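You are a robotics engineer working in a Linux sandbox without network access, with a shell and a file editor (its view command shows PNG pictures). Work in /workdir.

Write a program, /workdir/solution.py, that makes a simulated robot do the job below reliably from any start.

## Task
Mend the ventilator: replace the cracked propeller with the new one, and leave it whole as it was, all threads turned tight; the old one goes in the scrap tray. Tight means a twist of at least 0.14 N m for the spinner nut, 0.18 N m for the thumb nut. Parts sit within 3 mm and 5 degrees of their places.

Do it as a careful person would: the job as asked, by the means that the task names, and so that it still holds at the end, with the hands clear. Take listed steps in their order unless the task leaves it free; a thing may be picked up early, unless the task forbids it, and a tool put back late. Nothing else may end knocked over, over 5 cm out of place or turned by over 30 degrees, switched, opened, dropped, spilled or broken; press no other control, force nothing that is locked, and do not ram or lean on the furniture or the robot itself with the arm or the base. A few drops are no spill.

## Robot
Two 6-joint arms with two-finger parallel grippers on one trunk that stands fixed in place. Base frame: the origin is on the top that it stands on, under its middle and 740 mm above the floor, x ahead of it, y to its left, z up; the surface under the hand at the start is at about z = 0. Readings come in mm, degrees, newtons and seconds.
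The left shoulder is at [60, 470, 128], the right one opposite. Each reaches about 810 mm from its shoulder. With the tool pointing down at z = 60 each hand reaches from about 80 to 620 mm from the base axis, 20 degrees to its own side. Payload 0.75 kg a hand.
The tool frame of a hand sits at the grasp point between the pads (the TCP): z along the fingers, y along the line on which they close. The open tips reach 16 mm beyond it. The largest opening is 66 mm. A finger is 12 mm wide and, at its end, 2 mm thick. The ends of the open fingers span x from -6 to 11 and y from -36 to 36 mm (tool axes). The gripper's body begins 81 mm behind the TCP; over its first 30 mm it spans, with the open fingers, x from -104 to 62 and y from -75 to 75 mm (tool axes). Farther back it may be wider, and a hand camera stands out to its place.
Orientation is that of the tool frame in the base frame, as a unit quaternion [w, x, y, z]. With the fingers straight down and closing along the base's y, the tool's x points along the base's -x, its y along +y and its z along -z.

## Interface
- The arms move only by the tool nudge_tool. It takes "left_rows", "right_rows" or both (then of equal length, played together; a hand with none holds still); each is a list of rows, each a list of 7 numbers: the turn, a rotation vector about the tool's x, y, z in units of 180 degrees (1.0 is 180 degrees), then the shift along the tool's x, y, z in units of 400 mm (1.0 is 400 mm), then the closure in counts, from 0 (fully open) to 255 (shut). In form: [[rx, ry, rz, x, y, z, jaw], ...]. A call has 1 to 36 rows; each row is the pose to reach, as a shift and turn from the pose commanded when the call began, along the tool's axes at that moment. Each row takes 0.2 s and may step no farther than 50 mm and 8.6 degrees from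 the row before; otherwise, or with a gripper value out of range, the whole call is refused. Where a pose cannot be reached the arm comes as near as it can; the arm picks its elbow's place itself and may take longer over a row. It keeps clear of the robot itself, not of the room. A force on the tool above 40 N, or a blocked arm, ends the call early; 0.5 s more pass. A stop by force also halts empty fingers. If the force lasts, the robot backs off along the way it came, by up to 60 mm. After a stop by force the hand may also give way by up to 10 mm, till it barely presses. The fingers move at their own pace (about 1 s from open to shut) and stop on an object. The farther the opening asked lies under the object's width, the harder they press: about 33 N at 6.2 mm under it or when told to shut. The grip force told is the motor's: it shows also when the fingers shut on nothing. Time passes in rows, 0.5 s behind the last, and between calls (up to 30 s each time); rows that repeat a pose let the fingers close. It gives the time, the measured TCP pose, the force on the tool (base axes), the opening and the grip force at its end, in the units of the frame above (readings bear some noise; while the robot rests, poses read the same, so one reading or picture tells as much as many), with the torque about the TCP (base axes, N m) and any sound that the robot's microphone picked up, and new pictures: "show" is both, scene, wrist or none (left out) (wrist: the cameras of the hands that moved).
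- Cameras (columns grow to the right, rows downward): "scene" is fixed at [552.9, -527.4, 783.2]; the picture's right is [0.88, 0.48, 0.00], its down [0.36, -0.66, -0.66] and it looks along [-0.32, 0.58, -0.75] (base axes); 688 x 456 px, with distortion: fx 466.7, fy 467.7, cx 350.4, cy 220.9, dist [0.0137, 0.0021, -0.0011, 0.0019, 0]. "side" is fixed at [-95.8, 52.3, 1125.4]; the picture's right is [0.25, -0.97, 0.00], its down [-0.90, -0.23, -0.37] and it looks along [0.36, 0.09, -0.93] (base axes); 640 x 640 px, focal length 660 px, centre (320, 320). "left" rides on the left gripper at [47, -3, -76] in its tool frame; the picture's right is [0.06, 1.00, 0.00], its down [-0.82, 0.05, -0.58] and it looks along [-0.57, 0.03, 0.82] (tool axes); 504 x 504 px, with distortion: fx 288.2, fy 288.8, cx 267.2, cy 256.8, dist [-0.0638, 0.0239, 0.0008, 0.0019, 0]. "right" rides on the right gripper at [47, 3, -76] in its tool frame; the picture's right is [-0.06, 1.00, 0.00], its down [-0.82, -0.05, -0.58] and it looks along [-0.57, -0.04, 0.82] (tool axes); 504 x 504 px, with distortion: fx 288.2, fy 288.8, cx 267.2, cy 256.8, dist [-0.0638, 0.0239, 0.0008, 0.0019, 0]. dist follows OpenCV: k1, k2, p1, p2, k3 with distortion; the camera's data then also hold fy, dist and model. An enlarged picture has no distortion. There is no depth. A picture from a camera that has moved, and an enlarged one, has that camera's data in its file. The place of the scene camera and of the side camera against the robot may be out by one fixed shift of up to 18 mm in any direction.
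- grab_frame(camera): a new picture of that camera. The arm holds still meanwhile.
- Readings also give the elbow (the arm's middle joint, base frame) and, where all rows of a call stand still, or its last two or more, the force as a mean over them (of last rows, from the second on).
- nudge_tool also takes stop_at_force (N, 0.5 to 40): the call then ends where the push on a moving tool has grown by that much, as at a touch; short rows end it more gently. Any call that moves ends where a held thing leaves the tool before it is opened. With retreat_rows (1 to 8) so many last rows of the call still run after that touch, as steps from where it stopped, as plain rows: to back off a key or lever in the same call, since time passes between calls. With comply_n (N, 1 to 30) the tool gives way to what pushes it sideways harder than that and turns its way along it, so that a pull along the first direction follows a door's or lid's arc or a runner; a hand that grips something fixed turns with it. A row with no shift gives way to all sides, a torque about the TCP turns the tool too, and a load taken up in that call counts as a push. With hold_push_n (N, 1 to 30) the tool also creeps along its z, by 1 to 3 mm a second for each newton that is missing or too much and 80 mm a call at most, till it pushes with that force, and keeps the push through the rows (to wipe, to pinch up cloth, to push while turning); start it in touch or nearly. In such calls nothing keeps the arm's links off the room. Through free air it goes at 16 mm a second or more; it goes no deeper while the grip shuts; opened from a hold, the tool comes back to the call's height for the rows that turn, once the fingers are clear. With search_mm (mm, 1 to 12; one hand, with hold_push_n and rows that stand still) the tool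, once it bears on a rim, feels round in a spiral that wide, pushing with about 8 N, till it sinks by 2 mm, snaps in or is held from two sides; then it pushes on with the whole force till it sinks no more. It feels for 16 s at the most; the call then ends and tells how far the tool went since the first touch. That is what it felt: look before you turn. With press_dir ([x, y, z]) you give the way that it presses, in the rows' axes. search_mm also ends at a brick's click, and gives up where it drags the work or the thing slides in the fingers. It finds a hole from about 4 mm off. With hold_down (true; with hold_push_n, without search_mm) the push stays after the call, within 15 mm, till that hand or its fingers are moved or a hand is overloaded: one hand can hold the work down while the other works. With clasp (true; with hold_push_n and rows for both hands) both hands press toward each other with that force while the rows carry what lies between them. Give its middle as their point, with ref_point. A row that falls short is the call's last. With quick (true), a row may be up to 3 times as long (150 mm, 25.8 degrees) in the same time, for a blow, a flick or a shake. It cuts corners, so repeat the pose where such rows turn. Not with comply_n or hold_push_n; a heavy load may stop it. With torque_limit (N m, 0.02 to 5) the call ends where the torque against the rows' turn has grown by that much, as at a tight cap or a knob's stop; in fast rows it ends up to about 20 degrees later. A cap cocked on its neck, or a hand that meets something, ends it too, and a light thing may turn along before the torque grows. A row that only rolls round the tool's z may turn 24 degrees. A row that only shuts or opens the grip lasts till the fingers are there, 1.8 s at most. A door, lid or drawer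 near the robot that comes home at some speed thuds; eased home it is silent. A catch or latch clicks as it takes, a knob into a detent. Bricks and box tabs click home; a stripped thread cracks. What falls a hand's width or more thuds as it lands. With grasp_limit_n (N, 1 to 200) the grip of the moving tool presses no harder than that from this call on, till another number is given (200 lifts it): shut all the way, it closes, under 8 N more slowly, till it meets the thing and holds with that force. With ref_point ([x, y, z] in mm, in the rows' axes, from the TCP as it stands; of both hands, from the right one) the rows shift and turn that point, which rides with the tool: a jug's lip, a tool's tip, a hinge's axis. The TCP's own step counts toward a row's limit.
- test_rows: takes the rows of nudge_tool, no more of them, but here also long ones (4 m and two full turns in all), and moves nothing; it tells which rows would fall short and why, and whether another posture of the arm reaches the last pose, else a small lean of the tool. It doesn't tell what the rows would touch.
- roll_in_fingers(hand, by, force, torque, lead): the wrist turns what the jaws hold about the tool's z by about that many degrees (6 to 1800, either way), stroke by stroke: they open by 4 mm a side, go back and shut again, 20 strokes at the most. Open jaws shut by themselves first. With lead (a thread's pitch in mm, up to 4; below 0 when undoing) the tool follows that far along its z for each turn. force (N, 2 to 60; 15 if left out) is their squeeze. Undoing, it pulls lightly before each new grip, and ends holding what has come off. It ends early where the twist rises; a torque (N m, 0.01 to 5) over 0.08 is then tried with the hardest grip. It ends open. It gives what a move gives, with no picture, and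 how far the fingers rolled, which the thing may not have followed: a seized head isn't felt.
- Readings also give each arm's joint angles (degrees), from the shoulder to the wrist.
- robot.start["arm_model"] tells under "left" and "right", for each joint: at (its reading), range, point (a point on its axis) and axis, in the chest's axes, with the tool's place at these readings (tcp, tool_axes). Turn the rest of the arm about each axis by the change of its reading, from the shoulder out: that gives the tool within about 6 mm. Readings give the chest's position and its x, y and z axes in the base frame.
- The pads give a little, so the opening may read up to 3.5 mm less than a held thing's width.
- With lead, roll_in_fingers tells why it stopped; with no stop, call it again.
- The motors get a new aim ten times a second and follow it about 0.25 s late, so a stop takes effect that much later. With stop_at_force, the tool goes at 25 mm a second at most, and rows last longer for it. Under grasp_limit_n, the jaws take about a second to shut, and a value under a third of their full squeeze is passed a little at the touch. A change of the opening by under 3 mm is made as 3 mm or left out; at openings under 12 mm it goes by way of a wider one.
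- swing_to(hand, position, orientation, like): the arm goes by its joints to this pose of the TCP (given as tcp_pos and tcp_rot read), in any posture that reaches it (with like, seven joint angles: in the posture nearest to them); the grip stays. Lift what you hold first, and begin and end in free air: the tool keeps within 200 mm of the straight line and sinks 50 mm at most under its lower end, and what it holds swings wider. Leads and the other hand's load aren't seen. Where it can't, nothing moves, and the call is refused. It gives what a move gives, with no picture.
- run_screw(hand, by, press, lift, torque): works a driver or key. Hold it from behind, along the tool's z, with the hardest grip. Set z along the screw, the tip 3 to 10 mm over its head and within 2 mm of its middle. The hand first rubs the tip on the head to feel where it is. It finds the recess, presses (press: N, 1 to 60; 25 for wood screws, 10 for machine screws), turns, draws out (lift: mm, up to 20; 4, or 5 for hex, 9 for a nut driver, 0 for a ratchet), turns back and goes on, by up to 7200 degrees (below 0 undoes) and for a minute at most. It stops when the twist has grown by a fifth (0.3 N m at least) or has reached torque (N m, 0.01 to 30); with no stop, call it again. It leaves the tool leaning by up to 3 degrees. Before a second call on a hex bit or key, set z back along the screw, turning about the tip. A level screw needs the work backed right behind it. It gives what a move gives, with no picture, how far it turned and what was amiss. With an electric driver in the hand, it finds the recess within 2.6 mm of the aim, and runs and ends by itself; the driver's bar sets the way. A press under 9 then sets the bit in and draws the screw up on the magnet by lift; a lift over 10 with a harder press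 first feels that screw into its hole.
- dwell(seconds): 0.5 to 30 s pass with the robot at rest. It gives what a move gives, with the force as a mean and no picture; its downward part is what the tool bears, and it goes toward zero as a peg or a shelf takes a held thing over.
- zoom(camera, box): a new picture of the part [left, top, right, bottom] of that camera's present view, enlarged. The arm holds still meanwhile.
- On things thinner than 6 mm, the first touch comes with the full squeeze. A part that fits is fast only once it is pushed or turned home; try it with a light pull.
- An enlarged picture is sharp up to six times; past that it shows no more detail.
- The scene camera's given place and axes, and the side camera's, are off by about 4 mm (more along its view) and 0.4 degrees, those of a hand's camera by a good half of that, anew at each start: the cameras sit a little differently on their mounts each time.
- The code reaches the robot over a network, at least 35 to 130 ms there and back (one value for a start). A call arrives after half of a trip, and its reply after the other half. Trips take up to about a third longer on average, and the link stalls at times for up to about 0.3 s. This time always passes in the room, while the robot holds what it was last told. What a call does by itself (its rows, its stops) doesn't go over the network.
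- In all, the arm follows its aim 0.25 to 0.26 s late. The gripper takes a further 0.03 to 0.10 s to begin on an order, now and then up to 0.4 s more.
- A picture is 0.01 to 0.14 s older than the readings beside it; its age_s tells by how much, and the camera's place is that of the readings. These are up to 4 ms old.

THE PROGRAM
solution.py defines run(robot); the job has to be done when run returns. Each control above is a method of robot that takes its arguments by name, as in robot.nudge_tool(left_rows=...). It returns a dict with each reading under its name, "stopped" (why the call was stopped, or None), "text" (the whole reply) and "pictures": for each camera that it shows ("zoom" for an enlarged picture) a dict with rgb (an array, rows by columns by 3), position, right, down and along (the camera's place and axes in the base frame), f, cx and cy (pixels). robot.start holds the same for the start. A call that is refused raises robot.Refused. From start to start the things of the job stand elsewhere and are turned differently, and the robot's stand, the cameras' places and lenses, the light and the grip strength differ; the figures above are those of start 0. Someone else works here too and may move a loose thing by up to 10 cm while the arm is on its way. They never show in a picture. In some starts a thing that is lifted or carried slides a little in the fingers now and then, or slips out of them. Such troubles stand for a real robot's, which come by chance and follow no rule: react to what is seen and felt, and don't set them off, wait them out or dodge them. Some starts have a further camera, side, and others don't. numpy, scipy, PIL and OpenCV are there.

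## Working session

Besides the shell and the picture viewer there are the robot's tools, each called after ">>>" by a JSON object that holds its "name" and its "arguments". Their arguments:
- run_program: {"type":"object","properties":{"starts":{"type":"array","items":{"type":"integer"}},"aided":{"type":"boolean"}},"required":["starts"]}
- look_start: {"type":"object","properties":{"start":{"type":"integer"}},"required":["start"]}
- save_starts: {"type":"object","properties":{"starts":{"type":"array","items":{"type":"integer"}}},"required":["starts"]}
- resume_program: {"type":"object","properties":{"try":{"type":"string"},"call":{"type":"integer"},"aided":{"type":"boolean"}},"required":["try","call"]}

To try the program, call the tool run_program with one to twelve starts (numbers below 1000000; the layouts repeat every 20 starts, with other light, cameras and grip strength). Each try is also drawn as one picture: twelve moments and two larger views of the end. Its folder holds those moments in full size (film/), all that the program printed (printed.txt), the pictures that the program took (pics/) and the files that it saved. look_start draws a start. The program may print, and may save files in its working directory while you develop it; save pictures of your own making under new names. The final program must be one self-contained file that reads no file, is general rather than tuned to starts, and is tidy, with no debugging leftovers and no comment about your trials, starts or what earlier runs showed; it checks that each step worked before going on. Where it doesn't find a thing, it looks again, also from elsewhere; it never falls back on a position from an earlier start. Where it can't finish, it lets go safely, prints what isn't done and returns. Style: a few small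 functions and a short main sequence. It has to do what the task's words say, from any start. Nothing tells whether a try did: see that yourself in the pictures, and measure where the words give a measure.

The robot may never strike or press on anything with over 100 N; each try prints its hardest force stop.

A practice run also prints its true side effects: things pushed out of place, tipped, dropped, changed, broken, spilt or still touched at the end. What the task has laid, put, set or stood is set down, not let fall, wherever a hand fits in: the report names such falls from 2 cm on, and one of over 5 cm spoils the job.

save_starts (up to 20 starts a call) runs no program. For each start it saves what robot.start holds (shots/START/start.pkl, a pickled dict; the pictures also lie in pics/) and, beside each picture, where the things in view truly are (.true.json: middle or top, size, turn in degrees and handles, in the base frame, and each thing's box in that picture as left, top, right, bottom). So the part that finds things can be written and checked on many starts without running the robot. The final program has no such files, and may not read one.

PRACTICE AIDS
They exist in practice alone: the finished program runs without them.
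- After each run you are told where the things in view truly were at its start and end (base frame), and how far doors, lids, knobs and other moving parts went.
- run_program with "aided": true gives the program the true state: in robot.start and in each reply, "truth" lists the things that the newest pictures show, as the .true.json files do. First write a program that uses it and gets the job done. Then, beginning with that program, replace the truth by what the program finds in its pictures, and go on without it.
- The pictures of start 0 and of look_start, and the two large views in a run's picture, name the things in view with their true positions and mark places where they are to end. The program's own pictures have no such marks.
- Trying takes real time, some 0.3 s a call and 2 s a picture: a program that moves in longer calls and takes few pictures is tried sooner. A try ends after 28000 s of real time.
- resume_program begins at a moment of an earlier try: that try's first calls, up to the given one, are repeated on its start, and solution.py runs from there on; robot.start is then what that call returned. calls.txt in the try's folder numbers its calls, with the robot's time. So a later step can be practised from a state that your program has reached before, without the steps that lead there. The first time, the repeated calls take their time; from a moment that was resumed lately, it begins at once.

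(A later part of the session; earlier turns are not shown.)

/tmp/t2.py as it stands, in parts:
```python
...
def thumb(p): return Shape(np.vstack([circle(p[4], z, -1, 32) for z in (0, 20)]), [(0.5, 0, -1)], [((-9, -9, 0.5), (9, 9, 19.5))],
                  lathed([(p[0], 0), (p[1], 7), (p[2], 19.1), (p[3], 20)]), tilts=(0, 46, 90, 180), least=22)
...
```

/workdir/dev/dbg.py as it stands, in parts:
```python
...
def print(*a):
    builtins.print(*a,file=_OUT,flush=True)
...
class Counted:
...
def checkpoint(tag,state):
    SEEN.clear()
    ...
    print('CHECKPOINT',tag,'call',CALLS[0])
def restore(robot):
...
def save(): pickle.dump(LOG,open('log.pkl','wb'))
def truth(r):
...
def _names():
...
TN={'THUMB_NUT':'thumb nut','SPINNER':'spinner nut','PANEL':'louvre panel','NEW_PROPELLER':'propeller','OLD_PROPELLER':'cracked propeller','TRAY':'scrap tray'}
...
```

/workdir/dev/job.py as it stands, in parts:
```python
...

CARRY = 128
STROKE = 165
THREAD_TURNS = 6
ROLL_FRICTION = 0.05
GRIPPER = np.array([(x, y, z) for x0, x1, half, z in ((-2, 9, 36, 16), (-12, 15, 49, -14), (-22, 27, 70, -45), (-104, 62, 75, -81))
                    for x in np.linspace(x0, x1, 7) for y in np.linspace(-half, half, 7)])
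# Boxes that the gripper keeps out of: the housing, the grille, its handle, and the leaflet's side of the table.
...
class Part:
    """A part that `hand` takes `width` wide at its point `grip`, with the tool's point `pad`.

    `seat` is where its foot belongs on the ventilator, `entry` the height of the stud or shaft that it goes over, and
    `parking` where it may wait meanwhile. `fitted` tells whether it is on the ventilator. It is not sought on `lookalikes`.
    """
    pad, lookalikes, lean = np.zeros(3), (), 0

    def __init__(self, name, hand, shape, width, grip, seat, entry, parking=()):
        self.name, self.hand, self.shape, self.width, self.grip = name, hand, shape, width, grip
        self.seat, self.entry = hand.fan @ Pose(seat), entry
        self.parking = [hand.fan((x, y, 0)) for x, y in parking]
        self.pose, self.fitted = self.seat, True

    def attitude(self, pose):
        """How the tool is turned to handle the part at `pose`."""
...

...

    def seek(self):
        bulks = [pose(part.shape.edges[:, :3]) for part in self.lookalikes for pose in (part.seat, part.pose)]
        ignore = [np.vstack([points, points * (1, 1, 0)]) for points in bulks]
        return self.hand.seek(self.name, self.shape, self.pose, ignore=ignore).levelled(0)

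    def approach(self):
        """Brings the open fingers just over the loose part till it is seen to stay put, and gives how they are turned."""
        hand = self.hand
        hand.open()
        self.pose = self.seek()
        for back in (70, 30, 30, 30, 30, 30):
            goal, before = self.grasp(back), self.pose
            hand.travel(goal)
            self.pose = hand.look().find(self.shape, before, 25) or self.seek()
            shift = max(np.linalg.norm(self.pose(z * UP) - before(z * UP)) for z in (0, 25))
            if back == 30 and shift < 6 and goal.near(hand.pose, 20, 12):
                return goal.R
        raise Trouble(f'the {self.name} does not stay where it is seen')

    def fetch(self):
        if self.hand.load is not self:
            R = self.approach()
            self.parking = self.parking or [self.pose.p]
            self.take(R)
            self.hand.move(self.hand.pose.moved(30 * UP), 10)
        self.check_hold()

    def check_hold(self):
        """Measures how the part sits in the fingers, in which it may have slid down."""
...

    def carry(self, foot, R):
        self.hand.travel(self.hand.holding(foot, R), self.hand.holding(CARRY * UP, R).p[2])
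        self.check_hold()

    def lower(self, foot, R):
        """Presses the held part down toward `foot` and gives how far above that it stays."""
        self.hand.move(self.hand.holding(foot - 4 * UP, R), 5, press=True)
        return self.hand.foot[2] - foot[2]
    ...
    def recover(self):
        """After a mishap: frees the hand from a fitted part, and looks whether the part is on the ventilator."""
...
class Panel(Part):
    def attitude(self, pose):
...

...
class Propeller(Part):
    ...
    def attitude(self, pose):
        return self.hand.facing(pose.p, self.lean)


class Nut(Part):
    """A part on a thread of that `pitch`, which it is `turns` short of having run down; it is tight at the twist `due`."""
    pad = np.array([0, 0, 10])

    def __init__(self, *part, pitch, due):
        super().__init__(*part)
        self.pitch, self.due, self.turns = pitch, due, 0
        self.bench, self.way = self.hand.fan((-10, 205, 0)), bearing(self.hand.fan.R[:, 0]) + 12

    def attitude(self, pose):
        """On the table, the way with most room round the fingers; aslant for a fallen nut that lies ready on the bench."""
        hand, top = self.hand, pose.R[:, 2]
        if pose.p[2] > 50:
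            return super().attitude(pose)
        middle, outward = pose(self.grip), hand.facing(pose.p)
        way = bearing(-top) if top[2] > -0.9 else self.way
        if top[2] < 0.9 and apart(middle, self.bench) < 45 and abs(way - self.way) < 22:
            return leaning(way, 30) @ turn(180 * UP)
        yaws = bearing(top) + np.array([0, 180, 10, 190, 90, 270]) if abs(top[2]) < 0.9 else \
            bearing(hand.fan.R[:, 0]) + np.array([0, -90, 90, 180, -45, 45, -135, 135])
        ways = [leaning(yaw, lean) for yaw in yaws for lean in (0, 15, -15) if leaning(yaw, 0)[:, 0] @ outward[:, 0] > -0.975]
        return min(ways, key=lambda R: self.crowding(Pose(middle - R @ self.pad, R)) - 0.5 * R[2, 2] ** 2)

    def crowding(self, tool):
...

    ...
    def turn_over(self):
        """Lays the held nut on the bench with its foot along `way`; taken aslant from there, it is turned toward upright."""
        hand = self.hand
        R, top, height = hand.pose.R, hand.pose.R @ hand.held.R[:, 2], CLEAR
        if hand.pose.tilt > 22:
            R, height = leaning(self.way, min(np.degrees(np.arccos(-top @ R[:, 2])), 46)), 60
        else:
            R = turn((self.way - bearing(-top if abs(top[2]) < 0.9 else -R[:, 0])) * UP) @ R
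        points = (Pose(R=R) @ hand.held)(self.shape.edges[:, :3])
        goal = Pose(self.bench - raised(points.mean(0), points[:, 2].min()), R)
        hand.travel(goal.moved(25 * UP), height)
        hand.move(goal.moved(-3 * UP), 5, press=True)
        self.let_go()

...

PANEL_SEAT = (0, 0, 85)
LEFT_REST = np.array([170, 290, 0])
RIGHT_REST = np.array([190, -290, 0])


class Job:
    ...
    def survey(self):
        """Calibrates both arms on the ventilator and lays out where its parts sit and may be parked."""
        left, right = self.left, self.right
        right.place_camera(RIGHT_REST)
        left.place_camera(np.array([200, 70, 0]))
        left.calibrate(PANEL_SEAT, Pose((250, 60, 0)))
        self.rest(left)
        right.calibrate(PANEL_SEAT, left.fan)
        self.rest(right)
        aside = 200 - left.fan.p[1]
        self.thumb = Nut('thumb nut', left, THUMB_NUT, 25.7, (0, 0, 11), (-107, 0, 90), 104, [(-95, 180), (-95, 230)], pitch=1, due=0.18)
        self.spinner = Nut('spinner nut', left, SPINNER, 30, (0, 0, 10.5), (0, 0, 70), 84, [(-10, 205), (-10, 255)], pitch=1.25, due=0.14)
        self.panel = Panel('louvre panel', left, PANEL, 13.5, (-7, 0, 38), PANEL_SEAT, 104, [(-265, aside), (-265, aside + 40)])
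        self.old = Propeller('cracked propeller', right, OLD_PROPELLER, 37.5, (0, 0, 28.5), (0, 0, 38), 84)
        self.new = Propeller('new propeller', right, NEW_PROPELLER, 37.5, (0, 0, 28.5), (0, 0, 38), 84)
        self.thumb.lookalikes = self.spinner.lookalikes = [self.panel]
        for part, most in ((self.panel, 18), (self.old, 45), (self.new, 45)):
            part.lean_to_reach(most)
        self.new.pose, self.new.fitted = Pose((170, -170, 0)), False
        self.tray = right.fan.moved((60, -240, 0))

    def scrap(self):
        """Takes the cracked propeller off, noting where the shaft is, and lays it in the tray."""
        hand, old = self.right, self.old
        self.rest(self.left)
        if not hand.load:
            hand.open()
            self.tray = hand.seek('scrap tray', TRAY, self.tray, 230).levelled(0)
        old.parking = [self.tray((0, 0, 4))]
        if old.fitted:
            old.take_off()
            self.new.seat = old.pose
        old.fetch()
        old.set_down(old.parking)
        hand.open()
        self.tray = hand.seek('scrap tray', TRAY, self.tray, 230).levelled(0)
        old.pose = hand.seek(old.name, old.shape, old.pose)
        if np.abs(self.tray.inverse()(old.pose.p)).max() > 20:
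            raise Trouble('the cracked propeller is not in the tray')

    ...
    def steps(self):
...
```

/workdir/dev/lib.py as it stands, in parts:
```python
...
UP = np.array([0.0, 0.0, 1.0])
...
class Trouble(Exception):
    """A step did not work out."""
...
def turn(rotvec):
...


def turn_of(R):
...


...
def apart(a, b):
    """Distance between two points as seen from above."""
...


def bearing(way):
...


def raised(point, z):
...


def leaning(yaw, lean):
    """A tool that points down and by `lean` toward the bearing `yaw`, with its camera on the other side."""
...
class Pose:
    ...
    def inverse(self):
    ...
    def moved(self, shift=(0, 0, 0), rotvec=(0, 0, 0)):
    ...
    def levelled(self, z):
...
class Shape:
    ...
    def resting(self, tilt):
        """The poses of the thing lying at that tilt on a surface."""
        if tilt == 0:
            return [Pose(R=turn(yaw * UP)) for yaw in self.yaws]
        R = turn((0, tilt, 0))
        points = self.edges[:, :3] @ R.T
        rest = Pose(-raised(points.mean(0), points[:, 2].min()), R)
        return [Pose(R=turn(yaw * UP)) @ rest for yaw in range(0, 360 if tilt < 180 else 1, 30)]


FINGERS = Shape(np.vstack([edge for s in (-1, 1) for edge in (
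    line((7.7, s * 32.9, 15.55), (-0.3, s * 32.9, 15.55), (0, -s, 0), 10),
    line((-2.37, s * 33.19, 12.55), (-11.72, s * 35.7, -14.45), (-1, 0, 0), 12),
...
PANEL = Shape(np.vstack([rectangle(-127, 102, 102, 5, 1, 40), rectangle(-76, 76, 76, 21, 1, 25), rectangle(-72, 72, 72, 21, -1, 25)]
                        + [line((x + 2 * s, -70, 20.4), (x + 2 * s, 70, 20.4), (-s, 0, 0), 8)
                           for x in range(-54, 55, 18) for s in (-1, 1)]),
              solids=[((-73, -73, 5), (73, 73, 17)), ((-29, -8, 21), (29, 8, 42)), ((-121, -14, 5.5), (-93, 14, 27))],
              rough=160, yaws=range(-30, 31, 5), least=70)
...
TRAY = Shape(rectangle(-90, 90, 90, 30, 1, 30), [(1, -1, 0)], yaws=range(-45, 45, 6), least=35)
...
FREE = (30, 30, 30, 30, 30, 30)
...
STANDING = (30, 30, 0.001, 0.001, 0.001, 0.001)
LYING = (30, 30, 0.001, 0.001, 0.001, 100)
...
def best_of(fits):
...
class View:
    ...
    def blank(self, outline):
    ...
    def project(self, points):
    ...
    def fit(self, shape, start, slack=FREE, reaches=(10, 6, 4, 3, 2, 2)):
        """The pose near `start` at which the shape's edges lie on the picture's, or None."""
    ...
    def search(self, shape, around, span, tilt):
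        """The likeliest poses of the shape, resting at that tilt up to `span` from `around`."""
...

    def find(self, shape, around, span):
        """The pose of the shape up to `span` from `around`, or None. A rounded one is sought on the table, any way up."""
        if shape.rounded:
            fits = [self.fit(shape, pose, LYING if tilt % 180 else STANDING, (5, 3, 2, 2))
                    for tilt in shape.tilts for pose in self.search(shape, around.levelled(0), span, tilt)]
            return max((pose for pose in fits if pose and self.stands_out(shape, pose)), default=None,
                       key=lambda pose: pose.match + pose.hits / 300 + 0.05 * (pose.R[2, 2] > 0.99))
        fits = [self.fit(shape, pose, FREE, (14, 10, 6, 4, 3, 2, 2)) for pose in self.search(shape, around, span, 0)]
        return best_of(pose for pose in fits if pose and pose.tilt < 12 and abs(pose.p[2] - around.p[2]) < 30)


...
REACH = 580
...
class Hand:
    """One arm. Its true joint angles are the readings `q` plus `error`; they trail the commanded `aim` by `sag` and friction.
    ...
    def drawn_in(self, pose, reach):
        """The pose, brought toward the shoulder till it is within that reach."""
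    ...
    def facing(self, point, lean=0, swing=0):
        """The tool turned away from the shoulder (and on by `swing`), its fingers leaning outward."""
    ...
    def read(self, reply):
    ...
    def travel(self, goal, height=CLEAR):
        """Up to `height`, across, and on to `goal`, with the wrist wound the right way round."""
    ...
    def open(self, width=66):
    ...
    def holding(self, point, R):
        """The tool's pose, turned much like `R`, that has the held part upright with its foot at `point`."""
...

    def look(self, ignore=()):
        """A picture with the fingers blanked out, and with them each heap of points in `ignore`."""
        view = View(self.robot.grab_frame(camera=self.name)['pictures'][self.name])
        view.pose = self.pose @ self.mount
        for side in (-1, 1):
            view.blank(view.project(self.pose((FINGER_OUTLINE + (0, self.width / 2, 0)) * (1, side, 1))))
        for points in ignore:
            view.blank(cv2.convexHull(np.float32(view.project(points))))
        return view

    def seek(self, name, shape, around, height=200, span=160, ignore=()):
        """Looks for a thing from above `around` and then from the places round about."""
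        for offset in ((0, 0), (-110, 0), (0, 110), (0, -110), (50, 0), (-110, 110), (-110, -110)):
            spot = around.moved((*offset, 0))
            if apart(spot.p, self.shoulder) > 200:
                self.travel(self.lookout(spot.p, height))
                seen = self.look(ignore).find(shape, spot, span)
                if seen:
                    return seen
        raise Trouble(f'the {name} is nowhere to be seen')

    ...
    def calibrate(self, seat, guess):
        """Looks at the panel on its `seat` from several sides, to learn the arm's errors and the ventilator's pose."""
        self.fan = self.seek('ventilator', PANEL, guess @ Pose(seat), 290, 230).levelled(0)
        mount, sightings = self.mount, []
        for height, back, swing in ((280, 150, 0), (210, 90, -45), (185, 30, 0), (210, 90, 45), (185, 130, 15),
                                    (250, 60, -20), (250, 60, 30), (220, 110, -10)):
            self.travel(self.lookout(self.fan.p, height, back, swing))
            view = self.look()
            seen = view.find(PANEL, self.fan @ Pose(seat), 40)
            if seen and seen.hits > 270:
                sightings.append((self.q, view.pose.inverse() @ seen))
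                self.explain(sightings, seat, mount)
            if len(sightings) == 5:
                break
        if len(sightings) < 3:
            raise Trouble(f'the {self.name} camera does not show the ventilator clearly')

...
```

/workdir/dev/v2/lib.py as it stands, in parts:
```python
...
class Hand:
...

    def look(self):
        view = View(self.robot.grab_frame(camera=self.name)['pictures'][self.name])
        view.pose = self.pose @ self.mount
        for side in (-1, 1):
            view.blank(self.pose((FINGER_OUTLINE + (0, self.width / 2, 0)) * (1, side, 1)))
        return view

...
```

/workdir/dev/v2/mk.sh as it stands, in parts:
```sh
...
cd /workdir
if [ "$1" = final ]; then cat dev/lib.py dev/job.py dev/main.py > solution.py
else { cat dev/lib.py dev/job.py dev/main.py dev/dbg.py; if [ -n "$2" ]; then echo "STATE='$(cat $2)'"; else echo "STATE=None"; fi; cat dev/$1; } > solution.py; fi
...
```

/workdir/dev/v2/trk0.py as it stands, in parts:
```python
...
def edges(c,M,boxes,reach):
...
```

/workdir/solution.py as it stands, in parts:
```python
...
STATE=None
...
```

```bash
cd /workdir; mkdir -p dev/v4; cp dev/lib.py dev/job.py dev/main.py dev/dbg.py dev/v4/; python3 - <<'E'
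def rep(s,a,b):
    assert s.count(a)==1,(s.count(a),a)
    return s.replace(a,b)
p='dev/lib.py'; s=open(p).read()
s=rep(s,'''        if tilt == 0:
            return [Pose(R=turn(yaw * UP)) for yaw in self.yaws]
        R = turn((0, tilt, 0))
        points = self.edges[:, :3] @ R.T
        rest = Pose(-raised(points.mean(0), points[:, 2].min()), R)
        return [Pose(R=turn(yaw * UP)) @ rest for yaw in range(0, 360 if tilt < 180 else 1, 30)]
''','''        if tilt == 0:
            return [Pose(R=turn(yaw * UP)) for yaw in self.yaws]
        turns = [turn(turn(way * UP) @ (0, tilt, 0)) @ turn(yaw * UP) for way in range(0, 360 if tilt < 180 else 1, 30) for yaw in self.yaws]
        return [Pose(-self.base(Pose(R=R)), R) for R in turns]

    def base(self, pose):
        """The point under the middle of the thing, as low as its lowest edge."""
        points = pose(self.edges[:, :3])
        return raised(points.mean(0), points[:, 2].min())
''')
s=rep(s,'''    def find(self, shape, around, span):
        """The pose of the shape up to `span` from `around`, or None. A rounded one is sought on the table, any way up."""
        if shape.rounded:
            fits = [self.fit(shape, pose, LYING if tilt % 180 else STANDING, (5, 3, 2, 2))
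                    for tilt in shape.tilts for pose in self.search(shape, around.levelled(0), span, tilt)]
''','''    def find(self, shape, around, span, tilts=(0,)):
        """The shape's pose up to `span` from `around` and tipped by about one of `tilts`, or None. A rounded one may lie any way up."""
        if shape.rounded:
            top = around.levelled(shape.base(around)[2])
            fits = [self.fit(shape, pose, LYING if tilt % 180 else STANDING, (5, 3, 2, 2))
                    for tilt in shape.tilts for pose in self.search(shape, top, span, tilt)]
''')
s=rep(s,'''        fits = [self.fit(shape, pose, FREE, (14, 10, 6, 4, 3, 2, 2)) for pose in self.search(shape, around, span, 0)]
        return best_of(pose for pose in fits if pose and pose.tilt < 12 and abs(pose.p[2] - around.p[2]) < 30)
''','''        fits = [(self.fit(shape, start, FREE, (14, 10, 6, 4, 3, 2, 2)), start) for tilt in tilts for start in self.search(shape, around, span, tilt)]
        return best_of(pose for pose, start in fits if pose and (start.inverse() @ pose).tilt < 15 and abs(pose.p[2] - start.p[2]) < 30)
''')
s=rep(s,'''    def seek(self, name, shape, around, height=200, span=160, ignore=()):
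        """Looks for a thing from above `around` and then from the places round about."""
''','''    def seek(self, name, sight, around, height=200):
        """Tries to `sight` a thing from above `around` and then from the places round about."""
''')
s=rep(s,'''                seen = self.look(ignore).find(shape, spot, span)
''','''                seen = sight(spot)
''')
s=rep(s,'''        self.fan = self.seek('ventilator', PANEL, guess @ Pose(seat), 290, 230).levelled(0)
''','''        self.fan = self.seek('ventilator', lambda spot: self.look().find(PANEL, spot, 230), guess @ Pose(seat), 290).levelled(0)
''')
open(p,'w').write(s)

p='dev/job.py'; s=open(p).read()
s=rep(s,'''    def seek(self):
        bulks = [pose(part.shape.edges[:, :3]) for part in self.lookalikes for pose in (part.seat, part.pose)]
        ignore = [np.vstack([points, points * (1, 1, 0)]) for points in bulks]
        return self.hand.seek(self.name, self.shape, self.pose, ignore=ignore).levelled(0)
''','''    def sightings(self, spot):
        """Where the loose part seems to be: level on the table near `spot`, on the ventilator, or askew."""
        view, top = self.hand.look(), self.hand.fan @ Pose(PANEL_SEAT)
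        for around, tilts in ((spot, (0,)), (top, (0, 15)), (spot, (15, 30, 45))):
            yield view.find(self.shape, around, 160, tilts)

    def sight(self, spot):
        """The loose part's pose, or None. Away from its last place it has to show the same from a second side."""
        hand, lookout = self.hand, self.hand.pose
        for seen in filter(None, self.sightings(spot)):
            if apart(seen.p, self.pose.p) < 15:
                return seen
            hand.move(hand.drawn_in(lookout.moved((-35, -35, 0)), REACH))
            again = hand.look().find(self.shape, seen, 25)
            if again and np.linalg.norm(self.shape.base(again) - self.shape.base(seen)) < 7:
                return again
        return None

    def seek(self):
        return self.hand.seek(self.name, self.sight, self.pose.levelled(0))
''')
s=rep(s,'''    `parking` where it may wait meanwhile. `fitted` tells whether it is on the ventilator. It is not sought on `lookalikes`.
    """
    pad, lookalikes, lean = np.zeros(3), (), 0
''','''    `parking` where it may wait meanwhile. `fitted` tells whether it is on its stud or shaft.
    """
    pad, lean = np.zeros(3), 0
''')
s=rep(s,'''    def carry(self, foot, R):
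        self.hand.travel(self.hand.holding(foot, R), self.hand.holding(CARRY * UP, R).p[2])
        self.check_hold()
''','''    def carry(self, foot, R):
        hand = self.hand
        if (hand.pose @ hand.held).tilt > 8:
            hand.move(hand.holding(raised(hand.foot, CARRY + 20), hand.pose.R))
        hand.travel(hand.holding(foot, R), hand.holding(CARRY * UP, R).p[2])
        self.check_hold()
''')
s=rep(s,'''        return self.hand.facing(pose.p, self.lean)
''','''        return turn(np.degrees(np.cross(UP, pose.R[:, 2]))) @ self.hand.facing(pose.p, self.lean)
''')
s=rep(s,'''    """A part on a thread of that `pitch`, which it is `turns` short of having run down; it is tight at the twist `due`."""
    pad = np.array([0, 0, 10])
''','''    """A part on a thread of that `pitch`, which it is `turns` short of having run down; it is tight at the twist `due`."""
    pad, panel = np.array([0, 0, 10]), None
''')
s=rep(s,'''        if pose.p[2] > 50:
            return super().attitude(pose)
''','''        if pose.p[2] > 50 and top[2] > 0.9:
            return super().attitude(pose)
''')
s=rep(s,'''        yaws = bearing(top) + np.array([0, 180, 10, 190, 90, 270]) if abs(top[2]) < 0.9 else \\
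            bearing(hand.fan.R[:, 0]) + np.array([0, -90, 90, 180, -45, 45, -135, 135])
        ways = [leaning(yaw, lean) for yaw in yaws for lean in (0, 15, -15) if leaning(yaw, 0)[:, 0] @ outward[:, 0] > -0.975]
        return min(ways, key=lambda R: self.crowding(Pose(middle - R @ self.pad, R)) - 0.5 * R[2, 2] ** 2)
''','''        square = bearing(top) + np.array([0, 180, 10, 190, 90, 270]) if abs(top[2]) < 0.9 else ()
        others = bearing(hand.fan.R[:, 0]) + np.array([0, -90, 90, 180, -45, 45, -135, 135])
        ways = [leaning(yaw, lean) for yaws in (square, others) for lean in (0, 15, -15) for yaw in yaws
                if leaning(yaw, 0)[:, 0] @ outward[:, 0] > -0.975]
        return min(ways, key=lambda R: self.crowding(Pose(middle - R @ self.pad, R)))
''')
s=rep(s,'''    def fetch(self):
        """Picks the nut up straight;''','''    def sightings(self, spot):
        """Where the loose nut seems to be: on the table near `spot`, with the panel blanked out, or on the fitted panel."""
        hand, panel = self.hand, self.panel
        view = hand.look()
        on_top = view.find(self.shape, hand.fan @ Pose(FLANGE * UP), 125) if panel.fitted else None
        for pose in (panel.seat, panel.pose):
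            points = pose(PANEL.edges[:, :3])
            view.blank(cv2.convexHull(np.float32(view.project(np.vstack([points, points * (1, 1, 0)])))))
        return view.find(self.shape, spot, 160), on_top

    def seek(self):
        seen = super().seek()
        return seen.levelled(self.shape.base(seen)[2])

    def fetch(self):
        """Picks the nut up straight;''')
s=rep(s,'''        points = (Pose(R=R) @ hand.held)(self.shape.edges[:, :3])
        goal = Pose(self.bench - raised(points.mean(0), points[:, 2].min()), R)
''','''        goal = Pose(self.bench - self.shape.base(Pose(R=R) @ hand.held), R)
''')
s=rep(s,'''GRIPPER = np.array([(x, y, z) for x0, x1, half, z in ((-2, 9, 36, 16), (-12, 15, 49, -14), (-22, 27, 70, -45), (-104, 62, 75, -81))
''','''GRIPPER = np.array([(x, y, z) for x0, x1, half, z in ((-2, 9, 36, 16), (-12, 15, 49, -14), (-22, 27, 70, -45), (-26, 27, 75, -63),
                                                      (-104, 62, 75, -81))
''')
s=rep(s,'''CARRY = 128
''','''PANEL_SEAT = (0, 0, 85)
FLANGE = 90
CARRY = 128
''')
s=rep(s,'''PANEL_SEAT = (0, 0, 85)
LEFT_REST''','''LEFT_REST''')
s=rep(s,"(-107, 0, 90), 104","(-107, 0, FLANGE), 104")
s=rep(s,"self.thumb.lookalikes = self.spinner.lookalikes = [self.panel]","self.thumb.panel = self.spinner.panel = self.panel")
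s=s.replace("self.tray = hand.seek('scrap tray', TRAY, self.tray, 230).levelled(0)","self.find_tray()")
s=rep(s,'''            hand.open()
            self.find_tray()
''','''            self.find_tray()
''')
s=rep(s,'''        hand.open()
        self.find_tray()
        old.pose = hand.seek(old.name, old.shape, old.pose)
''','''        self.find_tray()
        old.pose = old.seek()
''')
s=rep(s,'''    def scrap(self):
''','''    def find_tray(self):
        hand = self.right
        hand.open()
        self.tray = hand.seek('scrap tray', lambda spot: hand.look().find(TRAY, spot, 160), self.tray, 230).levelled(0)

    def scrap(self):
''')
open(p,'w').write(s)
p='dev/lib.py'; s=open(p).read()
s=rep(s,'''    def look(self, ignore=()):
        """A picture with the fingers blanked out, and with them each heap of points in `ignore`."""
''','''    def look(self):
        """A picture with the fingers blanked out."""
''')
s=rep(s,'''        for points in ignore:
            view.blank(cv2.convexHull(np.float32(view.project(points))))
''','')
open(p,'w').write(s)
E
cat > dev/e27.py <<'E'
# forced drops in the horizontal carry of a step: DROP = {start: (step, fraction)}
import os
PLAN=__PLAN__
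_move=Hand.move; DONE_DROP=[False]; STEPNO=[-1]
def move(self,goal,*a,**k):
    here=self.pose
    if self.load and not DONE_DROP[0] and STEPNO[0]==DROP[0] and apart(here.p,goal.p)>120:
        DONE_DROP[0]=True; part=self.load
        f=DROP[1]; g=here.moved(f*(goal.p-here.p),f*turn_of(goal.R@here.R.T))
        _move(self,g); self.open(min(part.width+25,66)); time.sleep(1)
        part.pose=(self.pose@self.held).levelled(0); T={}
        for cam in ('scene',self.name): T.update(truth(self.robot.grab_frame(camera=cam)))
        t=T.get(TN[_names()[id(part.shape)]])
        builtins.print('DROPPED',part.name,DROP,t and (np.array(t['centre'])-[*FAN,0],t['tilt']))
        raise Trouble('forced drop')
    return _move(self,goal,*a,**k)
Hand.move=move
def run(robot):
    global FAN,DROP
    robot=Counted(robot)
    try:
        T=truth(robot.start) if not STATE else None
        first,job=restore(robot) if STATE else ('0',Job(robot))
        if not STATE:
            FAN=T['spinner nut']['centre'][:2]
            rng=np.random.default_rng(int(abs(np.array(robot.start['left_tcp_pos'])).sum()*1000)+int(np.asarray(robot.start['pictures']['scene']['rgb']).sum()))
            st,lo,hi=PLAN[rng.integers(len(PLAN))]; DROP=(st,round(rng.uniform(lo,hi),2))
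            job.survey()
        else: DONE_DROP[0]=True; DROP=(int(first.split('_')[0]),0)
        again=first.endswith('t'); first=int(first.split('_')[0])
        for i,(name,part,step) in list(enumerate(job.steps()))[first:DROP[0]+1]:
            TAG[0]=name; STEPNO[0]=i; print('STEP',i,name)
            for k in range(4):
                try:
                    if k or again: again=False; part.recover()
                    step(); break
                except (Trouble,robot.Refused) as e:
                    if 'forced' not in str(e): print('TROUBLE',str(e)[:70])
                    checkpoint(f'{i}_{k}t',job)
            else: print('GAVE UP'); return
        print('DONE')
    finally: save()
E
cat > dev/fd.sh <<'E'
#!/bin/bash
# fd.sh "[(step,lo,hi),...]" [checkpoint]
cd /workdir; sed "s/__PLAN__/$1/" dev/e27.py > dev/e27x.py; dev/mk.sh e27x.py $2
E
chmod +x dev/fd.sh; dev/fd.sh "[(0,0.1,0.55),(1,0.1,0.55),(1,0.1,0.55)]"
```

```text
(no output)
```

>>> {"name": "run_program", "arguments": {"starts": [300,301,302,304,305,306,308,313,319,310,312,318], "aided": true}}

```text
start 300: the program ran to its end; ended at 257 s after 138 calls; force stops 0; side effects: none; picture: runs/066_start300/film.png
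truly, at the start (base frame, mm): propeller middle [184.0, -102.0, 16.0], turned 41.0 degrees; louvre panel middle [307.0, 100.0, 105.0], turned -90.0 degrees; spinner nut middle [320.0, 100.0, 83.0], turned -90.0 degrees; thumb nut middle [213.0, 100.0, 100.0], turned -90.0 degrees; cracked propeller middle [321.0, 100.0, 54.0], turned -90.0 degrees; scrap tray top [420.0, -150.0, 4.0], turned -90.0 degrees; scrap tray middle [420.0, -150.0, 15.0], turned -90.0 degrees; fan leaflet middle [528.0, 476.0, 133.0], turned -94.0 degrees
truly, at the end (base frame, mm): propeller middle [184.0, -102.0, 16.0], turned 41.0 degrees; louvre panel middle [42.0, 191.0, 20.0], turned -90.0 degrees; spinner nut middle [320.0, 100.0, 83.0], turned -90.0 degrees; thumb nut middle [224.0, 278.0, 10.0], turned 19.0 degrees; cracked propeller middle [321.0, 100.0, 54.0], turned -90.0 degrees; scrap tray top [420.0, -150.0, 4.0], turned -90.0 degrees; scrap tray middle [420.0, -150.0, 15.0], turned -90.0 degrees
DROPPED louvre panel (1, 0.53) (array([-172.,   50.,   71.]), 27)
DONE

start 301: the program ran to its end; ended at 223 s after 123 calls; force stops 0; side effects: none; picture: runs/066_start301/film.png
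truly, at the start (base frame, mm): propeller middle [175.0, -70.0, 16.0], turned 162.0 degrees; louvre panel middle [407.0, 100.0, 105.0], turned -90.0 degrees; spinner nut middle [420.0, 100.0, 83.0], turned -90.0 degrees; thumb nut middle [313.0, 100.0, 100.0], turned -90.0 degrees; cracked propeller middle [421.0, 100.0, 54.0], turned -90.0 degrees; scrap tray top [520.0, -150.0, 4.0], turned -90.0 degrees; scrap tray middle [520.0, -150.0, 15.0], turned -90.0 degrees
truly, at the end (base frame, mm): propeller middle [175.0, -70.0, 16.0], turned 162.0 degrees; louvre panel middle [407.0, 100.0, 105.0], turned -90.0 degrees; spinner nut middle [420.0, 100.0, 83.0], turned -90.0 degrees; thumb nut middle [325.0, 278.0, 10.0], turned 125.0 degrees; cracked propeller middle [421.0, 100.0, 54.0], turned -90.0 degrees; scrap tray top [520.0, -150.0, 4.0], turned -90.0 degrees; fan leaflet middle [638.0, 474.0, 133.0], turned -100.0 degrees; scrap tray middle [520.0, -150.0, 15.0], turned -90.0 degrees
DROPPED thumb nut (0, 0.16) (array([-105.,   29.,  100.]), 0)
DONE

start 302: the program ran to its end; ended at 248 s after 131 calls; force stops 0; side effects: none; picture: runs/066_start302/film.png
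truly, at the start (base frame, mm): propeller middle [174.0, -109.0, 16.0], turned 121.0 degrees; louvre panel middle [357.0, 100.0, 105.0], turned -90.0 degrees; spinner nut middle [370.0, 100.0, 83.0], turned -90.0 degrees; thumb nut middle [263.0, 100.0, 100.0], turned -90.0 degrees; cracked propeller middle [371.0, 100.0, 54.0], turned -90.0 degrees; scrap tray top [470.0, -150.0, 4.0], turned -90.0 degrees; scrap tray middle [470.0, -150.0, 15.0], turned -90.0 degrees
truly, at the end (base frame, mm): propeller middle [174.0, -109.0, 16.0], turned 121.0 degrees; louvre panel middle [94.0, 195.0, 20.0], turned -90.0 degrees; spinner nut middle [370.0, 100.0, 83.0], turned -90.0 degrees; thumb nut middle [277.0, 278.0, 10.0], turned 20.0 degrees; cracked propeller middle [371.0, 100.0, 54.0], turned -90.0 degrees; scrap tray top [470.0, -150.0, 4.0], turned -90.0 degrees; scrap tray middle [470.0, -150.0, 15.0], turned -90.0 degrees
DROPPED louvre panel (1, 0.27) (array([-89.,  32., 101.]), 10)
DONE

start 304: the program ran to its end; ended at 215 s after 119 calls; force stops 0; side effects: none; picture: runs/066_start304/film.png
truly, at the start (base frame, mm): propeller middle [121.0, -186.0, 16.0], turned -105.0 degrees; louvre panel middle [207.0, 50.0, 105.0], turned -90.0 degrees; spinner nut middle [220.0, 50.0, 83.0], turned -90.0 degrees; thumb nut middle [113.0, 50.0, 100.0], turned -90.0 degrees; cracked propeller middle [221.0, 50.0, 54.0], turned -90.0 degrees; scrap tray top [320.0, -200.0, 4.0], turned -90.0 degrees; scrap tray middle [320.0, -200.0, 15.0], turned -90.0 degrees; fan leaflet middle [456.0, 418.0, 133.0], turned -106.0 degrees
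truly, at the end (base frame, mm): propeller middle [121.0, -186.0, 16.0], turned -105.0 degrees; louvre panel middle [208.0, 50.0, 105.0], turned -90.0 degrees; spinner nut middle [220.0, 50.0, 83.0], turned -90.0 degrees; thumb nut middle [125.0, 231.0, 10.0], turned 131.0 degrees; cracked propeller middle [221.0, 50.0, 54.0], turned -90.0 degrees; scrap tray top [320.0, -200.0, 4.0], turned -90.0 degrees; scrap tray middle [320.0, -200.0, 15.0], turned -90.0 degrees; fan leaflet middle [456.0, 418.0, 133.0], turned -106.0 degrees
DROPPED thumb nut (0, 0.34) (array([-103.,   61.,  100.]), 0)
DONE

start 305: the program ran to its end; ended at 569 s after 202 calls; force stops 0; side effects: none; picture: runs/066_start305/film.png
truly, at the start (base frame, mm): propeller middle [71.0, -181.0, 16.0], turned 35.0 degrees; louvre panel middle [257.0, 50.0, 105.0], turned -90.0 degrees; spinner nut middle [270.0, 50.0, 83.0], turned -90.0 degrees; thumb nut middle [163.0, 50.0, 100.0], turned -90.0 degrees; cracked propeller middle [271.0, 50.0, 54.0], turned -90.0 degrees; scrap tray top [370.0, -200.0, 4.0], turned -90.0 degrees; scrap tray middle [370.0, -200.0, 15.0], turned -90.0 degrees; fan leaflet middle [484.0, 399.0, 133.0], turned -104.0 degrees
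truly, at the end (base frame, mm): propeller middle [71.0, -181.0, 16.0], turned 35.0 degrees; louvre panel middle [-6.0, 204.0, 20.0], turned -90.0 degrees; spinner nut middle [270.0, 50.0, 83.0], turned -90.0 degrees; thumb nut middle [177.0, 229.0, 10.0], turned 19.0 degrees; cracked propeller middle [271.0, 50.0, 54.0], turned -90.0 degrees; scrap tray top [370.0, -200.0, 4.0], turned -90.0 degrees; scrap tray middle [370.0, -200.0, 15.0], turned -90.0 degrees
DROPPED louvre panel (1, 0.11) (array([-40.,  18., 118.]), 6)
TROUBLE the louvre panel is nowhere to be seen
DONE

start 306: the program ran to its end; ended at 211 s after 112 calls; force stops 0; side effects: none; picture: runs/066_start306/film.png
truly, at the start (base frame, mm): propeller middle [125.0, -180.0, 16.0], turned -140.0 degrees; louvre panel middle [257.0, 100.0, 105.0], turned -90.0 degrees; spinner nut middle [270.0, 100.0, 83.0], turned -90.0 degrees; thumb nut middle [163.0, 100.0, 100.0], turned -90.0 degrees; cracked propeller middle [271.0, 100.0, 54.0], turned -90.0 degrees; scrap tray top [370.0, -150.0, 4.0], turned -90.0 degrees; scrap tray middle [370.0, -150.0, 15.0], turned -90.0 degrees; fan leaflet middle [439.0, 456.0, 133.0], turned -77.0 degrees
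truly, at the end (base frame, mm): propeller middle [125.0, -180.0, 16.0], turned -140.0 degrees; louvre panel middle [258.0, 100.0, 105.0], turned -90.0 degrees; spinner nut middle [270.0, 100.0, 83.0], turned -90.0 degrees; thumb nut middle [176.0, 280.0, 10.0], turned 41.0 degrees; cracked propeller middle [271.0, 100.0, 54.0], turned -90.0 degrees; scrap tray top [370.0, -150.0, 4.0], turned -90.0 degrees; fan leaflet middle [439.0, 456.0, 133.0], turned -77.0 degrees; scrap tray middle [370.0, -150.0, 15.0], turned -90.0 degrees
DROPPED thumb nut (0, 0.48) (array([-101.,   85.,  100.]), 0)
DONE

start 308: the program ran to its end; ended at 238 s after 132 calls; force stops 0; side effects: none; picture: runs/066_start308/film.png
truly, at the start (base frame, mm): propeller middle [207.0, -90.0, 16.0], turned 56.0 degrees; louvre panel middle [407.0, 50.0, 105.0], turned -90.0 degrees; spinner nut middle [420.0, 50.0, 83.0], turned -90.0 degrees; thumb nut middle [313.0, 50.0, 100.0], turned -90.0 degrees; cracked propeller middle [421.0, 50.0, 54.0], turned -90.0 degrees; scrap tray top [520.0, -200.0, 4.0], turned -90.0 degrees; scrap tray middle [520.0, -200.0, 15.0], turned -90.0 degrees; fan leaflet middle [673.0, 243.0, 133.0], turned -81.0 degrees
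truly, at the end (base frame, mm): propeller middle [207.0, -90.0, 16.0], turned 56.0 degrees; louvre panel middle [144.0, 186.0, 20.0], turned -90.0 degrees; spinner nut middle [420.0, 50.0, 83.0], turned -90.0 degrees; thumb nut middle [326.0, 228.0, 10.0], turned 20.0 degrees; cracked propeller middle [421.0, 50.0, 54.0], turned -90.0 degrees; scrap tray top [520.0, -200.0, 4.0], turned -90.0 degrees; scrap tray middle [520.0, -200.0, 15.0], turned -90.0 degrees
DROPPED louvre panel (1, 0.19) (array([-65.,  26., 109.]), 2)
DONE

start 313: the program ran to its end; ended at 348 s after 150 calls; force stops 0; side effects: none; picture: runs/066_start313/film.png
truly, at the start (base frame, mm): propeller middle [156.0, -215.0, 16.0], turned 114.0 degrees; louvre panel middle [307.0, 0.0, 105.0], turned -90.0 degrees; spinner nut middle [320.0, 0.0, 83.0], turned -90.0 degrees; thumb nut middle [213.0, 0.0, 100.0], turned -90.0 degrees; cracked propeller middle [321.0, 0.0, 54.0], turned -90.0 degrees; scrap tray top [420.0, -250.0, 4.0], turned -90.0 degrees; scrap tray middle [420.0, -250.0, 15.0], turned -90.0 degrees; fan leaflet middle [562.0, 349.0, 133.0], turned -93.0 degrees
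truly, at the end (base frame, mm): propeller middle [156.0, -215.0, 16.0], turned 114.0 degrees; louvre panel middle [45.0, 206.0, 20.0], turned -90.0 degrees; spinner nut middle [320.0, 0.0, 83.0], turned -90.0 degrees; thumb nut middle [226.0, 179.0, 10.0], turned 19.0 degrees; cracked propeller middle [321.0, 0.0, 54.0], turned -90.0 degrees; scrap tray top [420.0, -250.0, 4.0], turned -90.0 degrees; scrap tray middle [420.0, -250.0, 15.0], turned -90.0 degrees
DROPPED louvre panel (1, 0.25) (array([-78.,  62., 101.]), 10)
DONE

start 319: the program ran to its end; ended at 262 s after 137 calls; force stops 0; side effects: none; picture: runs/066_start319/film.png
truly, at the start (base frame, mm): propeller middle [73.0, -250.0, 16.0], turned 146.0 degrees; louvre panel middle [257.0, 0.0, 105.0], turned -90.0 degrees; spinner nut middle [270.0, 0.0, 83.0], turned -90.0 degrees; thumb nut middle [163.0, 0.0, 100.0], turned -90.0 degrees; cracked propeller middle [271.0, 0.0, 54.0], turned -90.0 degrees; scrap tray top [370.0, -250.0, 4.0], turned -90.0 degrees; fan leaflet middle [478.0, 345.0, 133.0], turned -78.0 degrees; scrap tray middle [370.0, -250.0, 15.0], turned -90.0 degrees
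truly, at the end (base frame, mm): propeller middle [73.0, -250.0, 16.0], turned 146.0 degrees; louvre panel middle [-5.0, 190.0, 20.0], turned -90.0 degrees; spinner nut middle [270.0, 0.0, 83.0], turned -90.0 degrees; thumb nut middle [178.0, 179.0, 10.0], turned 22.0 degrees; cracked propeller middle [271.0, 0.0, 54.0], turned -90.0 degrees; scrap tray top [370.0, -250.0, 4.0], turned -90.0 degrees; scrap tray middle [370.0, -250.0, 15.0], turned -90.0 degrees
DROPPED louvre panel (1, 0.34) (array([-125.,   69.,   92.]), 31)
DONE

start 310: the program ran to its end; ended at 258 s after 141 calls; force stops 0; side effects: none; picture: runs/066_start310/film.png
truly, at the start (base frame, mm): propeller middle [174.0, -65.0, 16.0], turned 84.0 degrees; louvre panel middle [407.0, 50.0, 105.0], turned -90.0 degrees; spinner nut middle [420.0, 50.0, 83.0], turned -90.0 degrees; thumb nut middle [313.0, 50.0, 100.0], turned -90.0 degrees; cracked propeller middle [421.0, 50.0, 54.0], turned -90.0 degrees; scrap tray top [520.0, -200.0, 4.0], turned -90.0 degrees; scrap tray middle [520.0, -200.0, 15.0], turned -90.0 degrees
truly, at the end (base frame, mm): propeller middle [172.0, -75.0, 16.0], turned 89.0 degrees; louvre panel middle [145.0, 186.0, 20.0], turned -90.0 degrees; spinner nut middle [420.0, 50.0, 83.0], turned -90.0 degrees; thumb nut middle [325.0, 228.0, 10.0], turned 21.0 degrees; cracked propeller middle [421.0, 50.0, 54.0], turned -90.0 degrees; scrap tray top [520.0, -200.0, 4.0], turned -90.0 degrees; scrap tray middle [520.0, -200.0, 15.0], turned -90.0 degrees
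DROPPED louvre panel (1, 0.54) (array([-174.,   47.,   72.]), 27)
DONE

start 312: the program ran to its end; ended at 264 s after 147 calls; force stops 0; side effects: none; picture: runs/066_start312/film.png
truly, at the start (base frame, mm): propeller middle [188.0, -45.0, 16.0], turned -70.0 degrees; louvre panel middle [407.0, 100.0, 105.0], turned -90.0 degrees; spinner nut middle [420.0, 100.0, 83.0], turned -90.0 degrees; thumb nut middle [313.0, 100.0, 100.0], turned -90.0 degrees; cracked propeller middle [421.0, 100.0, 54.0], turned -90.0 degrees; scrap tray top [520.0, -150.0, 4.0], turned -90.0 degrees; scrap tray middle [520.0, -150.0, 15.0], turned -90.0 degrees
truly, at the end (base frame, mm): propeller middle [188.0, -45.0, 16.0], turned -70.0 degrees; louvre panel middle [142.0, 201.0, 20.0], turned -90.0 degrees; spinner nut middle [420.0, 100.0, 83.0], turned -90.0 degrees; thumb nut middle [326.0, 279.0, 10.0], turned 19.0 degrees; cracked propeller middle [421.0, 100.0, 54.0], turned -90.0 degrees; scrap tray top [520.0, -150.0, 4.0], turned -90.0 degrees
TROUBLE the louvre panel slipped out of the fingers
TROUBLE the louvre panel slipped out of the fingers
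DONE

start 318: the program ran to its end; ended at 268 s after 132 calls; force stops 0; side effects: none; picture: runs/066_start318/film.png
truly, at the start (base frame, mm): propeller middle [174.0, -264.0, 16.0], turned -163.0 degrees; louvre panel middle [307.0, 0.0, 105.0], turned -90.0 degrees; spinner nut middle [320.0, 0.0, 83.0], turned -90.0 degrees; thumb nut middle [213.0, 0.0, 100.0], turned -90.0 degrees; cracked propeller middle [321.0, 0.0, 54.0], turned -90.0 degrees; scrap tray top [420.0, -250.0, 4.0], turned -90.0 degrees; scrap tray middle [420.0, -250.0, 15.0], turned -90.0 degrees
truly, at the end (base frame, mm): propeller middle [174.0, -264.0, 16.0], turned -163.0 degrees; louvre panel middle [46.0, 207.0, 20.0], turned -90.0 degrees; spinner nut middle [320.0, 0.0, 83.0], turned -90.0 degrees; thumb nut middle [226.0, 181.0, 10.0], turned 21.0 degrees; cracked propeller middle [321.0, 0.0, 54.0], turned -90.0 degrees; scrap tray top [420.0, -250.0, 4.0], turned -90.0 degrees; scrap tray middle [420.0, -250.0, 15.0], turned -90.0 degrees
DROPPED louvre panel (1, 0.5) (array([-149.,  109.,   79.]), 23)
DONE
```

```bash
cd /workdir; ls dev; wc -l dev/lib.py dev/job.py dev/main.py; cat dev/mk.sh; cat dev/fd.sh
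```

```text
ba.py
base0.py
base1.py
cal1.py
cal2.py
cal3.py
cal4.py
dbg.py
drop.sh
e1.py
e10.py
e11.py
e12.py
e13.py
e14.py
e15.py
e16.py
e17.py
e18.py
e19.py
e2.py
e20.py
e21.py
e22.py
e23.py
e24.py
e25.py
e26.py
e27.py
e27x.py
e3.py
e4.py
e5.py
e6.py
e7.py
e8.py
e9.py
fd.sh
g.sh
job.py
lib.py
lib_old.py
main.py
mk.sh
moved.py
off.py
pull.py
servo1.py
sheet.py
stats.py
trk0.py
v1
v2
v3
v4
vis0.py
  584 dev/lib.py
  449 dev/job.py
   24 dev/main.py
 1057 total
#!/bin/bash
# mk.sh experiment.py [checkpoint file]   |   mk.sh final
cd /workdir
if [ "$1" = final ]; then cat dev/lib.py dev/job.py dev/main.py > solution.py
else { cat dev/lib.py dev/job.py dev/main.py dev/dbg.py; if [ -n "$2" ]; then echo "STATE='$(cat $2)'"; else echo "STATE=None"; fi; cat dev/$1; } > solution.py; fi
python3 -c "import ast;ast.parse(open('/workdir/solution.py').read())"
#!/bin/bash
# fd.sh "[(step,lo,hi),...]" [checkpoint]
cd /workdir; sed "s/__PLAN__/$1/" dev/e27.py > dev/e27x.py; dev/mk.sh e27x.py $2
```

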